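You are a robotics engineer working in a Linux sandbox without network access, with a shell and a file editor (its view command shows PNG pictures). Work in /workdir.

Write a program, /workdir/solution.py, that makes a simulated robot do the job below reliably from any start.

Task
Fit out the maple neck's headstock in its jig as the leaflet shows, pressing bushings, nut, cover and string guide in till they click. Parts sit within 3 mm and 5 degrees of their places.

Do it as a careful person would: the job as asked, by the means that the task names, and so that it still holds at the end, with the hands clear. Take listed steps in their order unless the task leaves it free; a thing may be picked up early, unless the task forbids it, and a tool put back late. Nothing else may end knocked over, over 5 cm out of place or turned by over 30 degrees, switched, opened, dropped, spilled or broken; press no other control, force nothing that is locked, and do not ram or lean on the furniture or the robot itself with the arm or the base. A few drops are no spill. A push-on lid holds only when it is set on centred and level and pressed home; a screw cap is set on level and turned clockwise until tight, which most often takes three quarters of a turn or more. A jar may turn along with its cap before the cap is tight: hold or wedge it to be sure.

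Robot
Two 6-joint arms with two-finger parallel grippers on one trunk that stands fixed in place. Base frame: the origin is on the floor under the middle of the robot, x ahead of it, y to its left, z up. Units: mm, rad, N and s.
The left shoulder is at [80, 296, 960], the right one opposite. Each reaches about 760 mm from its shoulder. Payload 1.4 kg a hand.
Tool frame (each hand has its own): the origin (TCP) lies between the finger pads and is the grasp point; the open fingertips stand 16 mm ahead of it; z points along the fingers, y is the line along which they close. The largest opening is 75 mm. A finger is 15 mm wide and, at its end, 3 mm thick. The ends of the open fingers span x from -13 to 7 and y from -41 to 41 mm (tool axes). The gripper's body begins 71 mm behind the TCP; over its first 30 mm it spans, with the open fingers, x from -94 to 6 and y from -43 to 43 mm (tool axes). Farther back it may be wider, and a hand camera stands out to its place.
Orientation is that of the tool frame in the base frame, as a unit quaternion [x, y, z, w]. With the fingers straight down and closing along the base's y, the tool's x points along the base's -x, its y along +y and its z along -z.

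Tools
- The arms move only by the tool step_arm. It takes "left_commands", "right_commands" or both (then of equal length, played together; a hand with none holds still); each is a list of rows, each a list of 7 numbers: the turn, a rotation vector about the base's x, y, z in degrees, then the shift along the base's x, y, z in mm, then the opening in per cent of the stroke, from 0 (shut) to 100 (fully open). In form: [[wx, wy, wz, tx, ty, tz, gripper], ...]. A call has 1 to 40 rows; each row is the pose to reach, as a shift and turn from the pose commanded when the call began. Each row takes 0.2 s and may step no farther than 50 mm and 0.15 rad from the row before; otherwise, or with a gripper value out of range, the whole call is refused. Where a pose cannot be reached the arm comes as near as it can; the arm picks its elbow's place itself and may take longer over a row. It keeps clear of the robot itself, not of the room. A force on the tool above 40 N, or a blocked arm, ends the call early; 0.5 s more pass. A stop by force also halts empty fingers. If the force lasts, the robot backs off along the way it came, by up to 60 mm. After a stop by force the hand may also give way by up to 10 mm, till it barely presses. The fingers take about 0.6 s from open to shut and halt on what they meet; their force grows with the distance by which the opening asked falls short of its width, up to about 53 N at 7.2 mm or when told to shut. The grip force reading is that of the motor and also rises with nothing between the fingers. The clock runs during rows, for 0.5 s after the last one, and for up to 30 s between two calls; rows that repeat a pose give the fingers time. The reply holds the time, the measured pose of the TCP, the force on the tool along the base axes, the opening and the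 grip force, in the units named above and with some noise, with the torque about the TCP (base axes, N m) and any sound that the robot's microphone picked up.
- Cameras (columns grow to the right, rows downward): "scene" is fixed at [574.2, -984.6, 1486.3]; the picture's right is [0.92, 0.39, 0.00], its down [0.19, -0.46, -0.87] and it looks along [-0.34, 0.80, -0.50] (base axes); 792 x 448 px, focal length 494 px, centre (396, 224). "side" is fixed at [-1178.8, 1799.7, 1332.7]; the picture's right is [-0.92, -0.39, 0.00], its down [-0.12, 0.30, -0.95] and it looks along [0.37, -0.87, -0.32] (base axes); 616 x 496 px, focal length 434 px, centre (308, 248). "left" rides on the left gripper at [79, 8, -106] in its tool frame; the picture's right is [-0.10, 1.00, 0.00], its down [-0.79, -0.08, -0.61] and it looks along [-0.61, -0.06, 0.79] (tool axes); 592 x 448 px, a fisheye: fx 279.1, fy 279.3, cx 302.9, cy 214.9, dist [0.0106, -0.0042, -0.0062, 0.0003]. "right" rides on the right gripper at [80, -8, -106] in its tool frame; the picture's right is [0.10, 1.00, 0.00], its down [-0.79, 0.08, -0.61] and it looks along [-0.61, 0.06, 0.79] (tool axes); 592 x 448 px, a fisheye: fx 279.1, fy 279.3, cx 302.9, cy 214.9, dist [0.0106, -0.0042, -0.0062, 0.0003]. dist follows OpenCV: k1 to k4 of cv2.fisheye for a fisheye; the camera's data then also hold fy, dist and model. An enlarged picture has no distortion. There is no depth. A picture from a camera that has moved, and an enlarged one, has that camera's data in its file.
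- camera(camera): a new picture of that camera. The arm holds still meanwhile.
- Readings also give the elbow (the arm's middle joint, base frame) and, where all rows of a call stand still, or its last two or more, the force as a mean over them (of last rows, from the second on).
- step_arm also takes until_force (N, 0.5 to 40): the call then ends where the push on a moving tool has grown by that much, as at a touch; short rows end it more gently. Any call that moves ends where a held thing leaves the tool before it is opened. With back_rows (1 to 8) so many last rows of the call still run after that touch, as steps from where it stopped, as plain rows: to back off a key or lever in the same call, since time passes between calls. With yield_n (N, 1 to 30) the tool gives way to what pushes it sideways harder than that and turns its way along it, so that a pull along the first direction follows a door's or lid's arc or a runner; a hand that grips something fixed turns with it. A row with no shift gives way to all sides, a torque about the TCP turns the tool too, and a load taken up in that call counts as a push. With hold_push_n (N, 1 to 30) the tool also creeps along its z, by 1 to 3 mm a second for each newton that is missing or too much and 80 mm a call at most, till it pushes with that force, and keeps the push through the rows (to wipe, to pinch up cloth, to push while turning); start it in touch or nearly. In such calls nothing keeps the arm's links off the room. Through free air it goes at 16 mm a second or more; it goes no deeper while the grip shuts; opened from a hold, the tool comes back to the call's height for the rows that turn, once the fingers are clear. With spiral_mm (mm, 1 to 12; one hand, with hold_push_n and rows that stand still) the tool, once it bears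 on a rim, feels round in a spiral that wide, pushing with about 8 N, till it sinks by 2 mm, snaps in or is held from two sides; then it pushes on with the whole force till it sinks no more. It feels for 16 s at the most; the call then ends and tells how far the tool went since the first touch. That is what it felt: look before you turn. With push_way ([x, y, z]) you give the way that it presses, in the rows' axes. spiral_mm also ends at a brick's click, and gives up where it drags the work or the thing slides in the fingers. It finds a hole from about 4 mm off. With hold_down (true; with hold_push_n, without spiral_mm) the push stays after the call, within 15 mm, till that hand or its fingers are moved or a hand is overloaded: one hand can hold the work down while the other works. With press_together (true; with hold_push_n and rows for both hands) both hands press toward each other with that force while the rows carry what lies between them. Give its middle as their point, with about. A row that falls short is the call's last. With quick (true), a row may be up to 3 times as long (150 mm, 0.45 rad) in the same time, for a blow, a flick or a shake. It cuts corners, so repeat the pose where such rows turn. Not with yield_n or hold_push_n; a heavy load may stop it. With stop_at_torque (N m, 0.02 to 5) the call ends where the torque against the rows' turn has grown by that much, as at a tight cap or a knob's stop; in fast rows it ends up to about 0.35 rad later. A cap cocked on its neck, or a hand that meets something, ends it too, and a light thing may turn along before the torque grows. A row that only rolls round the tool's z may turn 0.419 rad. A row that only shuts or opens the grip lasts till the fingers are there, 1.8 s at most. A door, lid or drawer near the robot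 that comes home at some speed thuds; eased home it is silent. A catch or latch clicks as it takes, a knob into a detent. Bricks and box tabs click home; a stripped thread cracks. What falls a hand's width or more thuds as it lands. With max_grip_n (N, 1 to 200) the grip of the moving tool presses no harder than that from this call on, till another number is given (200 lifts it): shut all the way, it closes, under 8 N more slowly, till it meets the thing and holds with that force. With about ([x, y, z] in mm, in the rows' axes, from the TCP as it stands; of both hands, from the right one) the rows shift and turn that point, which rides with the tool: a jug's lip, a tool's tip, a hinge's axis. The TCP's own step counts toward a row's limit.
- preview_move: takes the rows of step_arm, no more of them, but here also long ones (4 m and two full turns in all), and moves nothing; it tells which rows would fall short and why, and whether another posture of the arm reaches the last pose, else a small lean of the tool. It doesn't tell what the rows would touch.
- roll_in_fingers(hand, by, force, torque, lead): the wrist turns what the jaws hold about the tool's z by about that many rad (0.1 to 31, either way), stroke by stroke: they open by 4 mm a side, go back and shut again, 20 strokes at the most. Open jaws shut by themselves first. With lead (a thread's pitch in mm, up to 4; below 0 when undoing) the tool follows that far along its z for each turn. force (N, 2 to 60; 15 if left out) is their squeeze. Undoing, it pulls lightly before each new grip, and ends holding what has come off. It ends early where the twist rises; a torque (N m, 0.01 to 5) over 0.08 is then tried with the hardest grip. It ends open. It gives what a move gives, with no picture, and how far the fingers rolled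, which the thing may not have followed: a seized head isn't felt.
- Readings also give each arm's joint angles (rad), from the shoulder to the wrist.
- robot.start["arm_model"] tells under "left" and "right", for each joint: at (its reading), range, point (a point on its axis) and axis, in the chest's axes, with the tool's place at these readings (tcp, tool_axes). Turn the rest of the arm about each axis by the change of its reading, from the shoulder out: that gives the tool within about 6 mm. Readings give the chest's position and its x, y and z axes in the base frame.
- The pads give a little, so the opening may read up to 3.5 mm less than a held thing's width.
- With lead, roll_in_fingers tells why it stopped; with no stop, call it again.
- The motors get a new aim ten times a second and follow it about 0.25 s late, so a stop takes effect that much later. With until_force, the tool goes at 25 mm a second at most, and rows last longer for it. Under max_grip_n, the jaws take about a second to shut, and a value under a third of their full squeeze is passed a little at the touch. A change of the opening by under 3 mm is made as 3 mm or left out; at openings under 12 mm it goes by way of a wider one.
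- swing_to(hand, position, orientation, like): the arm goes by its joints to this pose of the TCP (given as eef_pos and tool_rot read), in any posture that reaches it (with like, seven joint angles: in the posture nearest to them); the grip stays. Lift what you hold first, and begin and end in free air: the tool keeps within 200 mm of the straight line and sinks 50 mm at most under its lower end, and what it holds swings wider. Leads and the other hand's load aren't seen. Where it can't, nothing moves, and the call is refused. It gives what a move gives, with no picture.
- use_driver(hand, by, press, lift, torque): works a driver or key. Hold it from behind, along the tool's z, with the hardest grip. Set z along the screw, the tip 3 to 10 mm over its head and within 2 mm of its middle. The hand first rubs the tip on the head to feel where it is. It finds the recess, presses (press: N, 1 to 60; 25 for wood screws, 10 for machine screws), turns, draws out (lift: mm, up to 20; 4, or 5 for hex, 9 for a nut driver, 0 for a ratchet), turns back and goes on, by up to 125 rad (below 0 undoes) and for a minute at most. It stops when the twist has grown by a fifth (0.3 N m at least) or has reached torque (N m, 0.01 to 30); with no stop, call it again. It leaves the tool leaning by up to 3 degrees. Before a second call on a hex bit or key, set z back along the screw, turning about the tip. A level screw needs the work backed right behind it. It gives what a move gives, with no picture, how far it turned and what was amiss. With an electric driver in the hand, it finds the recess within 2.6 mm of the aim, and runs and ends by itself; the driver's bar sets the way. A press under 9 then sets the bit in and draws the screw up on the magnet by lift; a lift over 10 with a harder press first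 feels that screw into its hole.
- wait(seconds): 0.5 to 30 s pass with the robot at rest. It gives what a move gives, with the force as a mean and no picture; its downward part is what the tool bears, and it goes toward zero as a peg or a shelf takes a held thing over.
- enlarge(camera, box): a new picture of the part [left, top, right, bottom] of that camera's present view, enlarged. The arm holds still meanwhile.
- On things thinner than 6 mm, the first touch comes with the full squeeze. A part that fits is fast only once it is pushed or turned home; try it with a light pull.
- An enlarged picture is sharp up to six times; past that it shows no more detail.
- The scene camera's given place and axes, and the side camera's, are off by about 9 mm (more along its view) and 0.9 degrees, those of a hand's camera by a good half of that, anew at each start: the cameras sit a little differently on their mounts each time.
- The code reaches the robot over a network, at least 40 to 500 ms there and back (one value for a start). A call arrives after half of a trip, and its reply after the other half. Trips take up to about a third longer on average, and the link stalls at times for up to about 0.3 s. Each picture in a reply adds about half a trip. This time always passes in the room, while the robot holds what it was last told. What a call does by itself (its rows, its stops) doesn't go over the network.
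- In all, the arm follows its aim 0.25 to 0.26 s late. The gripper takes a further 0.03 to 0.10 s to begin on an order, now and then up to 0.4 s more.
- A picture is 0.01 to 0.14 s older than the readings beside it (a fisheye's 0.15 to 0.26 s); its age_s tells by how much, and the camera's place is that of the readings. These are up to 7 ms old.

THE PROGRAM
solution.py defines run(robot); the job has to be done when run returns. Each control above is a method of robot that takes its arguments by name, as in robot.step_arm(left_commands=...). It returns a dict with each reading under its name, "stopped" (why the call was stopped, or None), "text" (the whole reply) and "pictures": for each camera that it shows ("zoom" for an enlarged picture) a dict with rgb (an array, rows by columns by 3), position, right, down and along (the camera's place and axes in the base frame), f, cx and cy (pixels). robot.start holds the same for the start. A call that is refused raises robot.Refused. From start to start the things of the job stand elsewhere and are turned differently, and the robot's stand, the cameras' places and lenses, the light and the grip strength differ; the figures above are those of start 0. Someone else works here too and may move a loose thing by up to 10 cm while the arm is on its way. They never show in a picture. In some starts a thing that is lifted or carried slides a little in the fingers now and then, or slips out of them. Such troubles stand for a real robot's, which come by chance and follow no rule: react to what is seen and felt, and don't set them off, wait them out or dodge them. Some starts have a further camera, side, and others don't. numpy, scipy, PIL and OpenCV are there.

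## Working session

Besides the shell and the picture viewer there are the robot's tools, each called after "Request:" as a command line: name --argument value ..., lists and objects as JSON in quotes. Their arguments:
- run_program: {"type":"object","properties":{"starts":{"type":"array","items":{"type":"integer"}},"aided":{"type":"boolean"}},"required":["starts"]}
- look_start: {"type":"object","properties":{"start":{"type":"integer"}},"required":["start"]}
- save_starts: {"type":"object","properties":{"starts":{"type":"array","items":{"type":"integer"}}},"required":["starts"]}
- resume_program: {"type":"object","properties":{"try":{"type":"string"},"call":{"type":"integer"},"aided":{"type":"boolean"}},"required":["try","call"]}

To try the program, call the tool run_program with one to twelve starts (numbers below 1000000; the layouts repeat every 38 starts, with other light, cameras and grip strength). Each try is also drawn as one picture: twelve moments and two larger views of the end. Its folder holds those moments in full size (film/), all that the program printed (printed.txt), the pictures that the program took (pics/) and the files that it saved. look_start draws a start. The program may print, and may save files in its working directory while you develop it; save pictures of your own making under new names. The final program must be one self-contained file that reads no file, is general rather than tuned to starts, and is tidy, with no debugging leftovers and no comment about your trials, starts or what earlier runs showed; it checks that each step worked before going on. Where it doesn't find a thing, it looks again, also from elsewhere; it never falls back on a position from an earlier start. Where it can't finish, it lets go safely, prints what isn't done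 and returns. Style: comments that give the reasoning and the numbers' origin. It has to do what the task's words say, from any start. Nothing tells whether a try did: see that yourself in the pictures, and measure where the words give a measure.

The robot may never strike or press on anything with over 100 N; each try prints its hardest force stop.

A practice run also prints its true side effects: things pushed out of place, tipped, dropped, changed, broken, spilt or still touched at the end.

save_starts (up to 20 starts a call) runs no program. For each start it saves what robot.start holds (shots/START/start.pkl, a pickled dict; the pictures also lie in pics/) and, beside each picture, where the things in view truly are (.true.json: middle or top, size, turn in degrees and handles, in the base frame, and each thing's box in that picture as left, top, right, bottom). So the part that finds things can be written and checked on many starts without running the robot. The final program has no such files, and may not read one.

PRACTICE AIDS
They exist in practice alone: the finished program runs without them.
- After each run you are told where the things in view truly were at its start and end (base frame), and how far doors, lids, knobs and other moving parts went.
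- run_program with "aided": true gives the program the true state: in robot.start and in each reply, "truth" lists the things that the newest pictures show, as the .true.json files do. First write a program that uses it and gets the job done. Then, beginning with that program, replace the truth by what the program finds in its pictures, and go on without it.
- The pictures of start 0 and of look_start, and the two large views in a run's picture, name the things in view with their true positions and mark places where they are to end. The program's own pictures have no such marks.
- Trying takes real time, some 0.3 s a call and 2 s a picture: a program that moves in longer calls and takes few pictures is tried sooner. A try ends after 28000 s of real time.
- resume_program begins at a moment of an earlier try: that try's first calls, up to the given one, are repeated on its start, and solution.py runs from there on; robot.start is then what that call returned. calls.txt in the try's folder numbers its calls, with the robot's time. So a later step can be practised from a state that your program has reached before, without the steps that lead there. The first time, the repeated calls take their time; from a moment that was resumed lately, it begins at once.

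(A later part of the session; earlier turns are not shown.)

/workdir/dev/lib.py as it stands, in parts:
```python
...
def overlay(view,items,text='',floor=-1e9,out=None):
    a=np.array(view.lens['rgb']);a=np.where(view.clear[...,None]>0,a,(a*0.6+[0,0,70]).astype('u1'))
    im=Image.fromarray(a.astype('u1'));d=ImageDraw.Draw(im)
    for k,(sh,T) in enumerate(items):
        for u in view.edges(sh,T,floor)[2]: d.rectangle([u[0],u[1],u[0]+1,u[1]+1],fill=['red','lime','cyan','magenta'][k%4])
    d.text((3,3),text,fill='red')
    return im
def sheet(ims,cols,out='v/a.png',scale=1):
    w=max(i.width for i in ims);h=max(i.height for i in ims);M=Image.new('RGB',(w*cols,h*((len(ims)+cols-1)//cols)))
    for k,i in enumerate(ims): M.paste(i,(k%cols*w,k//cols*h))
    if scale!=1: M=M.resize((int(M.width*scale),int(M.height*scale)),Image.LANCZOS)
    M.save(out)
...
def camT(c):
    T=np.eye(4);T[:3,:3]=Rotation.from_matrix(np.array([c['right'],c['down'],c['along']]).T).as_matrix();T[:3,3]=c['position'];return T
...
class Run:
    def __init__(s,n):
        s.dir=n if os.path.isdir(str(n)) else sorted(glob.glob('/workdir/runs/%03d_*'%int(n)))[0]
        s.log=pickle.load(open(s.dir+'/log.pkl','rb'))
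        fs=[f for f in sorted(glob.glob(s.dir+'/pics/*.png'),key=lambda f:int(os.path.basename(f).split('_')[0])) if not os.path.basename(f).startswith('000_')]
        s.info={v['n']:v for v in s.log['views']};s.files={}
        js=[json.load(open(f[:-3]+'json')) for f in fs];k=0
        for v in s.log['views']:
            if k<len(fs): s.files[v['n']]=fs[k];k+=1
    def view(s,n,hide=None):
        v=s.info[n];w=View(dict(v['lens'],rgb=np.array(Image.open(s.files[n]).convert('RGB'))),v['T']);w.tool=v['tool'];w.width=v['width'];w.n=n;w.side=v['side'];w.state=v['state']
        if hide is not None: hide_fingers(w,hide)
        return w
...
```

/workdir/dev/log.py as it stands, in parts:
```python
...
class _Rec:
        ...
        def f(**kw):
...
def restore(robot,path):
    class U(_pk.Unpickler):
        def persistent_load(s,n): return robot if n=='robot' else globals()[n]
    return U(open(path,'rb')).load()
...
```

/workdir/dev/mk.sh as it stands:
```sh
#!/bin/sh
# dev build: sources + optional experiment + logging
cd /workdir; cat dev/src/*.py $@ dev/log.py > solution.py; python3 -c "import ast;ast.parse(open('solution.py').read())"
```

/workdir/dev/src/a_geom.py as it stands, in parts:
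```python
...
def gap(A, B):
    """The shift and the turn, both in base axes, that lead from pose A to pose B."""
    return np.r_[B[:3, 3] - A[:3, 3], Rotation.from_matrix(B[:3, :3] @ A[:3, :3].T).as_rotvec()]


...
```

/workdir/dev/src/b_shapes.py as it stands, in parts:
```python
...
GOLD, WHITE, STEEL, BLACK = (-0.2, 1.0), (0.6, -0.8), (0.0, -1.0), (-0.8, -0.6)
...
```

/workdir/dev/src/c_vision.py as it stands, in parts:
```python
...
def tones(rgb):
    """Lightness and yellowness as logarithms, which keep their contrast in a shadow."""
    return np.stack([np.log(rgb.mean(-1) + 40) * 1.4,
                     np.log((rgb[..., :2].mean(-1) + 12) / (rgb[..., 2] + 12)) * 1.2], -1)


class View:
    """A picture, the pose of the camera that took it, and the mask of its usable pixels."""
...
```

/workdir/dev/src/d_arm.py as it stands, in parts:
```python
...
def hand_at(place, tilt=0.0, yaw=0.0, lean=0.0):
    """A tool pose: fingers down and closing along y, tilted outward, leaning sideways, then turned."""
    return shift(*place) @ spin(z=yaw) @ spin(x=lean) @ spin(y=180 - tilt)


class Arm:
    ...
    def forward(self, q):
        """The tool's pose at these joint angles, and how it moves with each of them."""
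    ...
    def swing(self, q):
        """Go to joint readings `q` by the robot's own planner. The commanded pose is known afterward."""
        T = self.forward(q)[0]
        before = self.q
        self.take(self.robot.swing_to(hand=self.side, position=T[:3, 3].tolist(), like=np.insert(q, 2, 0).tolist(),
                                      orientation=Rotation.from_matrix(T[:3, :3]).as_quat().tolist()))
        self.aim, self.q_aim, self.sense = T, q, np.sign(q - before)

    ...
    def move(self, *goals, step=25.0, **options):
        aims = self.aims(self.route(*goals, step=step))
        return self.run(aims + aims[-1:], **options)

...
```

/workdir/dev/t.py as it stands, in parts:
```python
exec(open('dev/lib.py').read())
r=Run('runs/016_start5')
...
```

View /workdir/v/a.png

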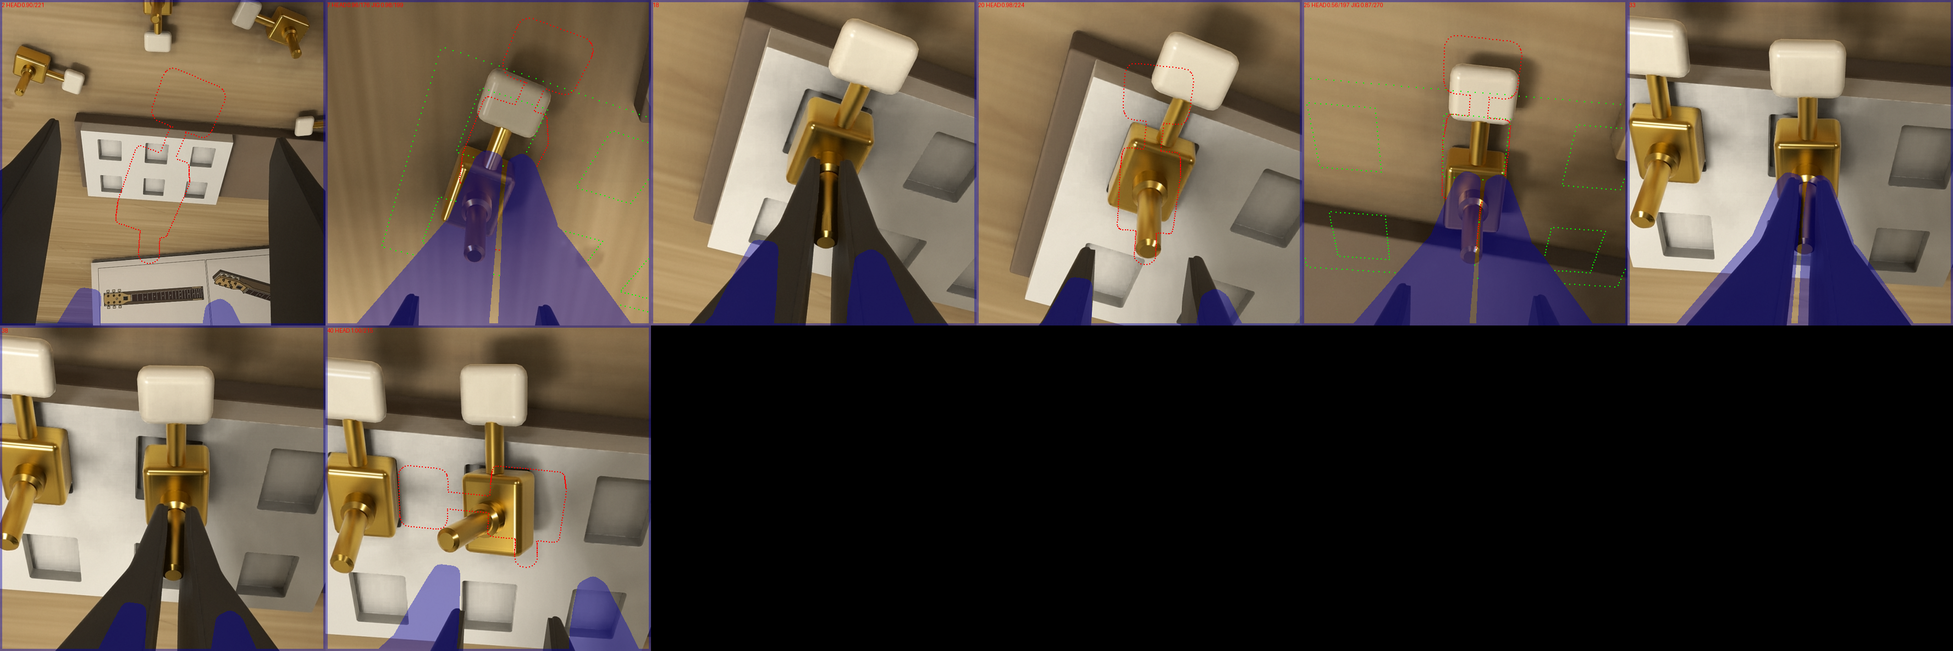

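```bash
cd /workdir && ls runs/018_start5/pics | head -20; cat > dev/x3.py <<'E'
def run(robot):
    cal,A,L_,neck,jig,truth=restore(robot,'/workdir/runs/015_start5/ck_cal.pkl')
    A.move(hand_at((520,-250,850),20));A.swing(A.q);q0=A.q_aim.copy();rng=np.random.default_rng(0)
    out=[]
    for k in list(range(0,16))+list(range(16,-16,-1))+list(range(-16,1)):
        A.run([q0+k*np.array([1.2,3,1.6,2,2,2])/1000]);out.append(np.r_[k,(A.q-q0)*1000])
    print(np.array(out).round(1))
    for name,amp,n,rep in (('d1',1.6,16,1),('d2',2.2,16,1),('d3',1.6,10,2),('d4',2.5,30,1)):
        E=[]
        for t in range(7):
            q=q0+rng.normal(0,.008,6)
            A.run([q+A.FRICTION*(amp-(amp-.6)*i/n)*(-1)**i for i in range(n) for _ in range(rep)]+[q]);E.append(np.r_[(A.q-q)*1000,gap(A.aim,A.forward(A.q)[0])[:3]])
        print(name,np.mean(E,0),np.std(E,0))
E
dev/mk.sh dev/x3.py
```

```text
040_zoom.json
040_zoom.png
043_zoom.json
043_zoom.png
049_zoom.json
049_zoom.png
062_zoom.json
062_zoom.png
065_zoom.json
065_zoom.png
071_zoom.json
071_zoom.png
080_zoom.json
080_zoom.png
086_zoom.json
086_zoom.png
089_zoom.json
089_zoom.png
```

Request:
resume_program --try "015_start5" --call 31 --aided true

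```text
start 5: the program ran to its end; ended at 269 s after 102 calls; force stops 0; side effects: none; picture: runs/019_start5/film.png
truly, at the start (base frame, mm): fretted maple neck middle [307.0, 2.0, 753.0], turned -90.0 degrees; gold machine head middle [445.0, -334.0, 760.0], turned -18.0 degrees; gold machine head middle [453.0, -18.0, 760.0], turned 96.0 degrees; gold machine head middle [395.0, -259.0, 760.0], turned -86.0 degrees; gold machine head middle [392.0, -187.0, 760.0], turned 165.0 degrees; gold machine head middle [401.0, -122.0, 760.0], turned -62.0 degrees; gold machine head middle [469.0, -120.0, 760.0], turned -167.0 degrees; gold bushing middle [430.0, 362.0, 757.0], turned -78.0 degrees; gold bushing middle [430.0, 326.0, 757.0], turned -86.0 degrees; gold bushing middle [418.0, 292.0, 757.0], turned -94.0 degrees; gold bushing middle [418.0, 246.0, 757.0], turned -94.0 degrees; gold bushing middle [419.0, 209.0, 757.0], turned -96.0 degrees; gold bushing middle [415.0, 155.0, 757.0], turned -96.0 degrees; truss rod cover middle [425.0, 115.0, 753.0], turned -90.0 degrees; silver string guide middle [425.0, 73.0, 753.0], turned -90.0 degrees; white string nut middle [425.0, 37.0, 757.0], turned -90.0 degrees
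truly, at the end (base frame, mm): fretted maple neck middle [307.0, 2.0, 753.0], turned -90.0 degrees; gold machine head middle [445.0, -334.0, 760.0], turned -18.0 degrees; gold machine head middle [453.0, -18.0, 760.0], turned 96.0 degrees; gold machine head middle [395.0, -259.0, 760.0], turned -86.0 degrees; gold machine head middle [392.0, -187.0, 760.0], turned 165.0 degrees; gold machine head middle [401.0, -122.0, 760.0], turned -62.0 degrees; gold machine head middle [469.0, -120.0, 760.0], turned -167.0 degrees; gold bushing middle [430.0, 362.0, 757.0], turned -78.0 degrees; gold bushing middle [430.0, 326.0, 757.0], turned -86.0 degrees; gold bushing middle [418.0, 292.0, 757.0], turned -94.0 degrees; gold bushing middle [418.0, 246.0, 757.0], turned -94.0 degrees; gold bushing middle [419.0, 209.0, 757.0], turned -96.0 degrees; gold bushing middle [415.0, 155.0, 757.0], turned -96.0 degrees; truss rod cover middle [425.0, 115.0, 753.0], turned -90.0 degrees; silver string guide middle [425.0, 73.0, 753.0], turned -90.0 degrees; white string nut middle [425.0, 37.0, 757.0], turned -90.0 degrees
5  21.5  25.7]
 [ 12.   13.5  35.7  20.4  28.3  21.3  25. ]
 [ 11.   12.1  34.6  21.9  25.8  21.5  25.6]
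 [ 10.    9.8  34.7  20.2  27.2  19.2  25.6]
 [  9.   10.4  34.2  21.   20.8  19.6  21.9]
 [  8.    8.5  34.2  20.2  19.   15.7  22.4]
 [  7.    9.4  34.5  17.7  19.3  15.9  21.2]
 [  6.    9.3  33.4  14.9  15.1  17.   20.7]
 [  5.    9.9  32.5  13.1  11.6  15.6  19.2]
 [  4.    8.6  33.3  10.7  10.9  15.6  18. ]
 [  3.    8.4  30.7  10.5   9.7  16.   17.6]
 [  2.    7.9  25.5   8.    9.   12.6  15.2]
 [  1.    5.3  19.8  10.4   1.2   6.9  11.1]
 [  0.    5.7  16.4  10.4   0.9   9.5  11. ]
 [ -1.    4.   14.3   5.7   2.6   3.3   8.1]
 [ -2.    3.7  12.8   7.2   0.6   3.1   5.8]
 [ -3.    1.8   1.6   1.7  -7.2   3.    1.2]
 [ -4.   -1.    3.4  -0.   -7.4   2.1  -1.4]
 [ -5.   -1.7   2.3  -3.   -7.6   0.   -3.9]
 [ -6.   -4.2   0.4  -4.6  -9.   -7.9  -3.2]
 [ -7.   -4.4   1.6 -10.7  -3.8  -6.3  -5.7]
 [ -8.   -4.8  -0.4  -9.5  -7.3  -6.3  -8.1]
 [ -9.   -8.2  -6.9  -8.9 -10.3 -14.5 -10.3]
 [-10.   -7.3  -6.8 -13.3 -10.  -12.2 -11.9]
 [-11.   -8.7 -13.6 -15.  -20.  -15.6 -17.1]
 [-12.   -8.7 -14.8 -14.8 -21.  -15.4 -17.2]
 [-13.   -9.1 -16.9 -18.2 -17.9 -16.  -21.5]
 [-14.  -12.3 -24.7 -13.8 -25.  -19.8 -22.1]
 [-15.  -13.2 -24.4 -17.6 -23.5 -20.4 -25. ]
 [-16.  -16.  -29.5 -20.1 -26.7 -26.  -24.8]
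 [-15.  -12.6 -29.5 -20.1 -28.4 -22.9 -24. ]
 [-14.  -16.3 -30.  -20.  -28.5 -27.9 -24.8]
 [-13.  -14.3 -28.7 -23.3 -26.2 -25.5 -25.2]
 [-12.  -14.2 -30.2 -19.8 -26.3 -25.7 -25.1]
 [-11.  -12.4 -30.3 -18.4 -27.4 -23.5 -25.8]
 [-10.  -11.2 -27.6 -23.  -15.3 -23.5 -22.4]
 [ -9.  -10.6 -29.5 -18.2 -18.2 -23.3 -21.8]
 [ -8.  -10.2 -30.2  -9.4 -19.7 -19.4 -20.1]
 [ -7.  -10.2 -27.3 -10.4 -13.8 -20.2 -19.8]
 [ -6.   -9.9 -28.   -9.1 -14.2 -20.1 -19.6]
 [ -5.   -7.4 -24.1 -10.3  -4.  -15.7 -13.5]
 [ -4.   -7.8 -24.1 -10.2  -4.1 -15.9 -14. ]
 [ -3.   -6.  -24.2  -6.   -7.7 -11.3 -12.9]
 [ -2.   -6.4 -17.1  -6.7  -4.3 -12.1 -11. ]
 [ -1.   -5.8 -10.8  -2.8  -4.1 -10.9 -10.4]
 [  0.   -5.3 -12.6   0.1  -7.2 -10.6 -10. ]]
d1 [ 0.3   3.75 -0.4  -0.55  0.6   0.43 -0.16  0.04 -1.52] [2.28 3.73 5.65 3.91 1.13 1.6  1.1  1.09 0.93]
d2 [-1.84  1.22  1.55 -0.13 -0.28 -1.49 -0.53 -0.91 -0.95] [1.09 3.69 8.91 5.32 1.59 2.09 2.27 0.54 1.54]
d3 [-0.37  1.77  2.85 -1.03 -2.11 -1.91 -0.87  0.   -1.53] [1.47 5.08 6.19 4.83 1.47 2.18 1.3  0.84 1.69]
d4 [-0.54  2.15 -0.34  0.06 -0.74 -0.47 -0.15 -0.16 -0.86] [1.62 5.13 7.09 6.38 1.74 1.6  0.78 0.84 1.06]
calls 102 pics 0 real 63 s cpu 1 s
```

```bash
cd /workdir && head -36 $(ls -d runs/* | tail -1)/printed.txt
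```

```text
[[  0.    1.   -2.1   2.7  -0.8  -2.   -0.7]
 [  1.    1.3  -2.5   5.8  -3.6  -1.9  -0.4]
 [  2.    2.   -1.5   3.7   3.8  -0.    2.1]
 [  3.    3.1  -0.5   2.2   6.3   0.1   3.3]
 [  4.    1.4   1.    2.7   6.9   5.9   4.8]
 [  5.    3.1   0.1   7.6   5.    3.9   4.8]
 [  6.    5.2  -1.3  15.7   2.7   7.7   4.5]
 [  7.    5.5   5.9  11.2   6.1   7.7   9. ]
 [  8.    4.   14.4   9.1  16.3   7.8  11.9]
 [  9.    5.6  12.6  15.4  11.8   8.   11.5]
 [ 10.    5.8  12.4  16.2  11.2   8.1  11.7]
 [ 11.    8.   20.5  16.2  18.   14.9  13.4]
 [ 12.   10.1  21.9  14.8  20.5  15.9  21.5]
 [ 13.    9.2  26.7  20.7  21.8  16.2  20.9]
 [ 14.    9.1  32.8  21.3  27.2  14.4  19.4]
 [ 15.   11.3  31.8  24.4  23.9  19.8  26.9]
 [ 16.   13.   34.5  21.7  27.9  19.3  24.8]
 [ 15.   14.4  35.1  22.3  27.2  23.3  23.8]
 [ 14.   13.6  34.9  21.1  26.6  23.6  24.8]
 [ 13.   14.2  35.8  21.1  27.5  21.5  25.7]
 [ 12.   13.5  35.7  20.4  28.3  21.3  25. ]
 [ 11.   12.1  34.6  21.9  25.8  21.5  25.6]
 [ 10.    9.8  34.7  20.2  27.2  19.2  25.6]
 [  9.   10.4  34.2  21.   20.8  19.6  21.9]
 [  8.    8.5  34.2  20.2  19.   15.7  22.4]
 [  7.    9.4  34.5  17.7  19.3  15.9  21.2]
 [  6.    9.3  33.4  14.9  15.1  17.   20.7]
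 [  5.    9.9  32.5  13.1  11.6  15.6  19.2]
 [  4.    8.6  33.3  10.7  10.9  15.6  18. ]
 [  3.    8.4  30.7  10.5   9.7  16.   17.6]
 [  2.    7.9  25.5   8.    9.   12.6  15.2]
 [  1.    5.3  19.8  10.4   1.2   6.9  11.1]
 [  0.    5.7  16.4  10.4   0.9   9.5  11. ]
 [ -1.    4.   14.3   5.7   2.6   3.3   8.1]
 [ -2.    3.7  12.8   7.2   0.6   3.1   5.8]
 [ -3.    1.8   1.6   1.7  -7.2   3.    1.2]
```

```bash
cd /workdir && cat > dev/x3.py <<'E'
def run(robot):
    cal,A,L_,neck,jig,truth=restore(robot,'/workdir/runs/015_start5/ck_cal.pkl')
    A.move(hand_at((520,-250,850),20));A.swing(A.q);q0=A.q_aim.copy();e=np.eye(6)/1000
    for name,d,n in (('still',0*e[0],2),('still10',0*e[0],10),('tiny',.02*e[1],1),('tiny10',.02*e[1],10),('j2 1',e[1],1),('j2 4',4*e[1],1),('j2 4x6',4*e[1],6),('j5 2',2*e[4],1),('j6 3',3*e[5],1)):
        E=[]
        for t in range(8):
            a=A.q_aim;b=q0+d*(-1)**t
            A.run([a+(b-a)*(i+1)/n for i in range(n)]);E.append(np.r_[(A.q-q0)*1000,gap(A.forward(q0)[0],A.forward(A.q)[0])[:3]])
        print(name,'step',np.sqrt((np.diff(E,axis=0)**2).mean(0)),'mean',np.mean(E,0).round(1))
E
dev/mk.sh dev/x3.py
```

```text
(no output)
```

Request:
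resume_program --try "015_start5" --call 31 --aided true

```text
start 5: the program ran to its end; ended at 146 s after 74 calls; force stops 0; side effects: none; picture: runs/020_start5/film.png
truly, at the start (base frame, mm): fretted maple neck middle [307.0, 2.0, 753.0], turned -90.0 degrees; gold machine head middle [445.0, -334.0, 760.0], turned -18.0 degrees; gold machine head middle [453.0, -18.0, 760.0], turned 96.0 degrees; gold machine head middle [395.0, -259.0, 760.0], turned -86.0 degrees; gold machine head middle [392.0, -187.0, 760.0], turned 165.0 degrees; gold machine head middle [401.0, -122.0, 760.0], turned -62.0 degrees; gold machine head middle [469.0, -120.0, 760.0], turned -167.0 degrees; gold bushing middle [430.0, 362.0, 757.0], turned -78.0 degrees; gold bushing middle [430.0, 326.0, 757.0], turned -86.0 degrees; gold bushing middle [418.0, 292.0, 757.0], turned -94.0 degrees; gold bushing middle [418.0, 246.0, 757.0], turned -94.0 degrees; gold bushing middle [419.0, 209.0, 757.0], turned -96.0 degrees; gold bushing middle [415.0, 155.0, 757.0], turned -96.0 degrees; truss rod cover middle [425.0, 115.0, 753.0], turned -90.0 degrees; silver string guide middle [425.0, 73.0, 753.0], turned -90.0 degrees; white string nut middle [425.0, 37.0, 757.0], turned -90.0 degrees
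truly, at the end (base frame, mm): fretted maple neck middle [307.0, 2.0, 753.0], turned -90.0 degrees; gold machine head middle [445.0, -334.0, 760.0], turned -18.0 degrees; gold machine head middle [453.0, -18.0, 760.0], turned 96.0 degrees; gold machine head middle [395.0, -259.0, 760.0], turned -86.0 degrees; gold machine head middle [392.0, -187.0, 760.0], turned 165.0 degrees; gold machine head middle [401.0, -122.0, 760.0], turned -62.0 degrees; gold machine head middle [469.0, -120.0, 760.0], turned -167.0 degrees; gold bushing middle [430.0, 362.0, 757.0], turned -78.0 degrees; gold bushing middle [430.0, 326.0, 757.0], turned -86.0 degrees; gold bushing middle [418.0, 292.0, 757.0], turned -94.0 degrees; gold bushing middle [418.0, 246.0, 757.0], turned -94.0 degrees; gold bushing middle [419.0, 209.0, 757.0], turned -96.0 degrees; gold bushing middle [415.0, 155.0, 757.0], turned -96.0 degrees; truss rod cover middle [425.0, 115.0, 753.0], turned -90.0 degrees; silver string guide middle [425.0, 73.0, 753.0], turned -90.0 degrees; white string nut middle [425.0, 37.0, 757.0], turned -90.0 degrees
still step [0.08 0.15 0.25 0.1  0.03 0.08 0.04 0.04 0.  ] mean [ 0.9 -1.8  2.2 -0.6 -2.  -0.8 -0.4  0.7  0.2]
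still10 step [0.02 0.33 0.55 0.22 0.01 0.02 0.08 0.   0.  ] mean [ 0.7 -1.2  1.1 -0.2 -2.1 -1.  -0.2  0.6  0.2]
tiny step [0. 0. 0. 0. 0. 0. 0. 0. 0.] mean [ 0.6 -0.2 -0.5  0.4 -2.1 -1.   0.   0.6  0.2]
tiny10 step [0.08 0.15 0.26 0.16 0.03 0.08 0.04 0.04 0.04] mean [ 0.6 -0.1 -0.4  0.3 -2.1 -1.1  0.   0.6  0.2]
j2 1 step [0.49 0.21 0.62 0.61 1.15 0.78 0.07 0.33 0.14] mean [ 0.2  0.2 -1.5  1.  -1.9 -1.3  0.2  0.4  0.3]
j2 4 step [1.19 0.56 2.35 2.58 1.35 1.87 0.29 0.53 0.49] mean [ 0.   0.4 -1.5  1.5 -1.2 -1.   0.1  0.2  0.2]
j2 4x6 step [0.96 0.84 2.99 2.54 1.34 0.71 0.33 0.62 0.52] mean [ 0.6  0.2 -1.7  2.5 -1.4 -0.4 -0.2  0.5  0.3]
j5 2 step [1.81 0.51 0.69 0.32 0.38 0.66 0.13 0.79 0.09] mean [ 0.9  0.1  0.   1.9 -0.   0.5 -0.5  0.4 -0.1]
j6 3 step [0.41 0.24 0.39 0.17 1.09 0.52 0.05 0.35 0.04] mean [ 0.5 -0.5  0.6  1.8 -0.3  0.4 -0.6  0.3 -0. ]
calls 74 pics 0 real 26 s cpu 1 s
```

```bash
cd /workdir && cat > dev/x3.py <<'E'
def run(robot):
    cal,A,L_,neck,jig,truth=restore(robot,'/workdir/runs/015_start5/ck_cal.pkl')
    A.move(hand_at((520,-250,850),20));A.swing(A.q);q0=A.q_aim.copy();e=np.eye(6)/1000
    for name,d,n,tail in (('j2 4x40',4*e[1],40,0),('j2 4x16',4*e[1],16,0),('j2 4x1+6',4*e[1],1,6),('j2 .2',.2*e[1],1,0),('j2 10',10*e[1],1,0),('j5 18x30',18*e[4],30,0),('j5 18x3',18*e[4],3,0),('j2 25x30',25*e[1],30,0),('j2 25x3',25*e[1],3,0)):
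        E=[]
        for t in range(8):
            a=A.q_aim;b=q0+d*(-1)**t
            A.run([a+(b-a)*(i+1)/n for i in range(n)]+[b]*tail);E.append(np.r_[(A.q-q0)*1000,gap(A.forward(q0)[0],A.forward(A.q)[0])[:3]])
        E=np.array(E);print(name,'sd',np.sqrt((E[::2].var(0,ddof=1)+E[1::2].var(0,ddof=1))/2),'amp',((E[::2]-E[1::2]).mean(0)/2).round(1)[[1,4]])
E
dev/mk.sh dev/x3.py
```

```text
(no output)
```

Request:
resume_program --try "015_start5" --call 31 --aided true

```text
start 5: the program ran to its end; ended at 304 s after 74 calls; force stops 0; side effects: none; picture: runs/021_start5/film.png
truly, at the start (base frame, mm): fretted maple neck middle [307.0, 2.0, 753.0], turned -90.0 degrees; gold machine head middle [445.0, -334.0, 760.0], turned -18.0 degrees; gold machine head middle [453.0, -18.0, 760.0], turned 96.0 degrees; gold machine head middle [395.0, -259.0, 760.0], turned -86.0 degrees; gold machine head middle [392.0, -187.0, 760.0], turned 165.0 degrees; gold machine head middle [401.0, -122.0, 760.0], turned -62.0 degrees; gold machine head middle [469.0, -120.0, 760.0], turned -167.0 degrees; gold bushing middle [430.0, 362.0, 757.0], turned -78.0 degrees; gold bushing middle [430.0, 326.0, 757.0], turned -86.0 degrees; gold bushing middle [418.0, 292.0, 757.0], turned -94.0 degrees; gold bushing middle [418.0, 246.0, 757.0], turned -94.0 degrees; gold bushing middle [419.0, 209.0, 757.0], turned -96.0 degrees; gold bushing middle [415.0, 155.0, 757.0], turned -96.0 degrees; truss rod cover middle [425.0, 115.0, 753.0], turned -90.0 degrees; silver string guide middle [425.0, 73.0, 753.0], turned -90.0 degrees; white string nut middle [425.0, 37.0, 757.0], turned -90.0 degrees
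truly, at the end (base frame, mm): fretted maple neck middle [307.0, 2.0, 753.0], turned -90.0 degrees; gold machine head middle [445.0, -334.0, 760.0], turned -18.0 degrees; gold machine head middle [453.0, -18.0, 760.0], turned 96.0 degrees; gold machine head middle [395.0, -259.0, 760.0], turned -86.0 degrees; gold machine head middle [392.0, -187.0, 760.0], turned 165.0 degrees; gold machine head middle [401.0, -122.0, 760.0], turned -62.0 degrees; gold machine head middle [469.0, -120.0, 760.0], turned -167.0 degrees; gold bushing middle [430.0, 362.0, 757.0], turned -78.0 degrees; gold bushing middle [430.0, 326.0, 757.0], turned -86.0 degrees; gold bushing middle [418.0, 292.0, 757.0], turned -94.0 degrees; gold bushing middle [418.0, 246.0, 757.0], turned -94.0 degrees; gold bushing middle [419.0, 209.0, 757.0], turned -96.0 degrees; gold bushing middle [415.0, 155.0, 757.0], turned -96.0 degrees; truss rod cover middle [425.0, 115.0, 753.0], turned -90.0 degrees; silver string guide middle [425.0, 73.0, 753.0], turned -90.0 degrees; white string nut middle [425.0, 37.0, 757.0], turned -90.0 degrees
j2 4x40 sd [0.92 0.72 1.6  1.48 0.87 0.3  0.17 0.28 0.1 ] amp [-0.3 -0.3]
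j2 4x16 sd [1.02 0.82 0.63 0.83 0.75 0.74 0.15 0.51 0.39] amp [0.  0.3]
j2 4x1+6 sd [1.17 0.69 1.01 1.5  0.35 0.8  0.13 0.52 0.11] amp [-0.1  0.2]
j2 .2 sd [0.84 0.74 1.01 0.95 0.77 0.63 0.07 0.4  0.1 ] amp [0.4 0.2]
j2 10 sd [1.4  1.05 1.41 2.34 0.77 1.07 0.37 0.58 0.31] amp [0.5 0.5]
j5 18x30 sd [1.38 0.53 1.53 3.06 2.77 1.04 0.81 0.35 0.29] amp [0.5 8. ]
j5 18x3 sd [1.48 0.66 0.76 1.53 1.59 0.56 0.33 0.52 0.34] amp [-0.1  8.5]
j2 25x30 sd [1.53 2.08 2.12 1.39 2.01 1.2  0.56 0.52 0.75] amp [ 7.  -0.6]
j2 25x3 sd [1.13 3.83 2.93 3.03 0.54 0.84 0.51 0.53 1.61] amp [ 4.7 -0.4]
calls 74 pics 0 real 68 s cpu 1 s
```

```bash
cd /workdir && python3 - <<'E'
s=open('dev/lib.py').read()
s=s.replace("js=[json.load(open(f[:-3]+'json')) for f in fs];k=0","k=max(0,len(fs)-len(s.log['views']))")
open('dev/lib.py','w').write(s)
E
python3 -c "
exec(open('dev/lib.py').read())
r=Run('runs/014_start15')
sheet([overlay(r.view(n),[],str(n)) for n in (70,72,74,76,78,80,86,88)],4,scale=.8)"
```

```text
(no output)
```

View /workdir/v/a.png

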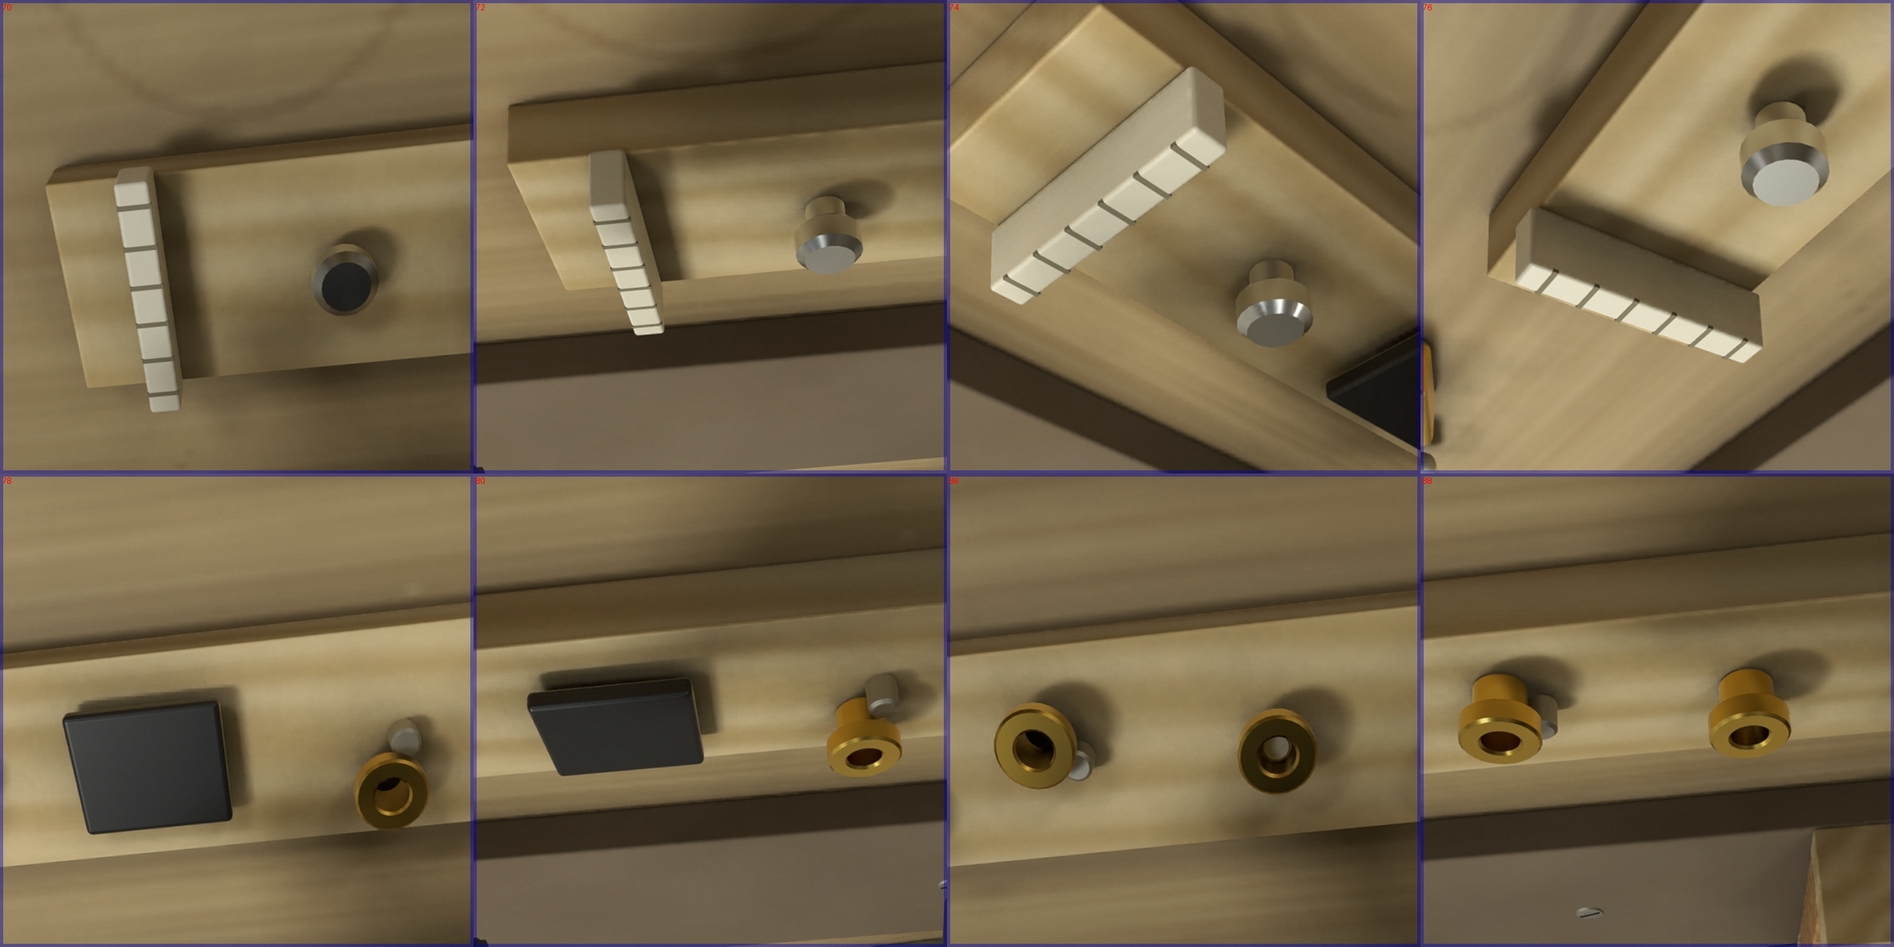

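```bash
cd /workdir && cat > dev/t.py <<'E'
exec(open('dev/lib.py').read())
ims=[]
for s,side in ((0,'right'),(2,'left'),(5,'right'),(8,'left'),(11,'right'),(15,'left'),(17,'right'),(19,'left')):
    st=pickle.load(open('shots/%d/start.pkl'%s,'rb'));p=st['pictures'][side];v=View(p,camT(p))
    t=tones(v.rgb)[:260];med=np.median(t[60:200,150:450].reshape(-1,2),0);d=t-med;print(s,med)
    a=p['rgb'][:260];m=np.dstack([d@GOLD>.6,d@WHITE>.3,d@BLACK>1.0])*255
    ims.append(Image.fromarray(np.hstack([a,m.astype('u1')])))
sheet(ims,2,scale=.8)
E
python3 dev/t.py
```

```text
0 [6.81 0.17]
2 [6.68 0.26]
5 [7.24 0.46]
8 [6.9  0.38]
11 [7.4  0.37]
15 [6.97 0.41]
17 [6.88 0.33]
19 [7.02 0.39]
```

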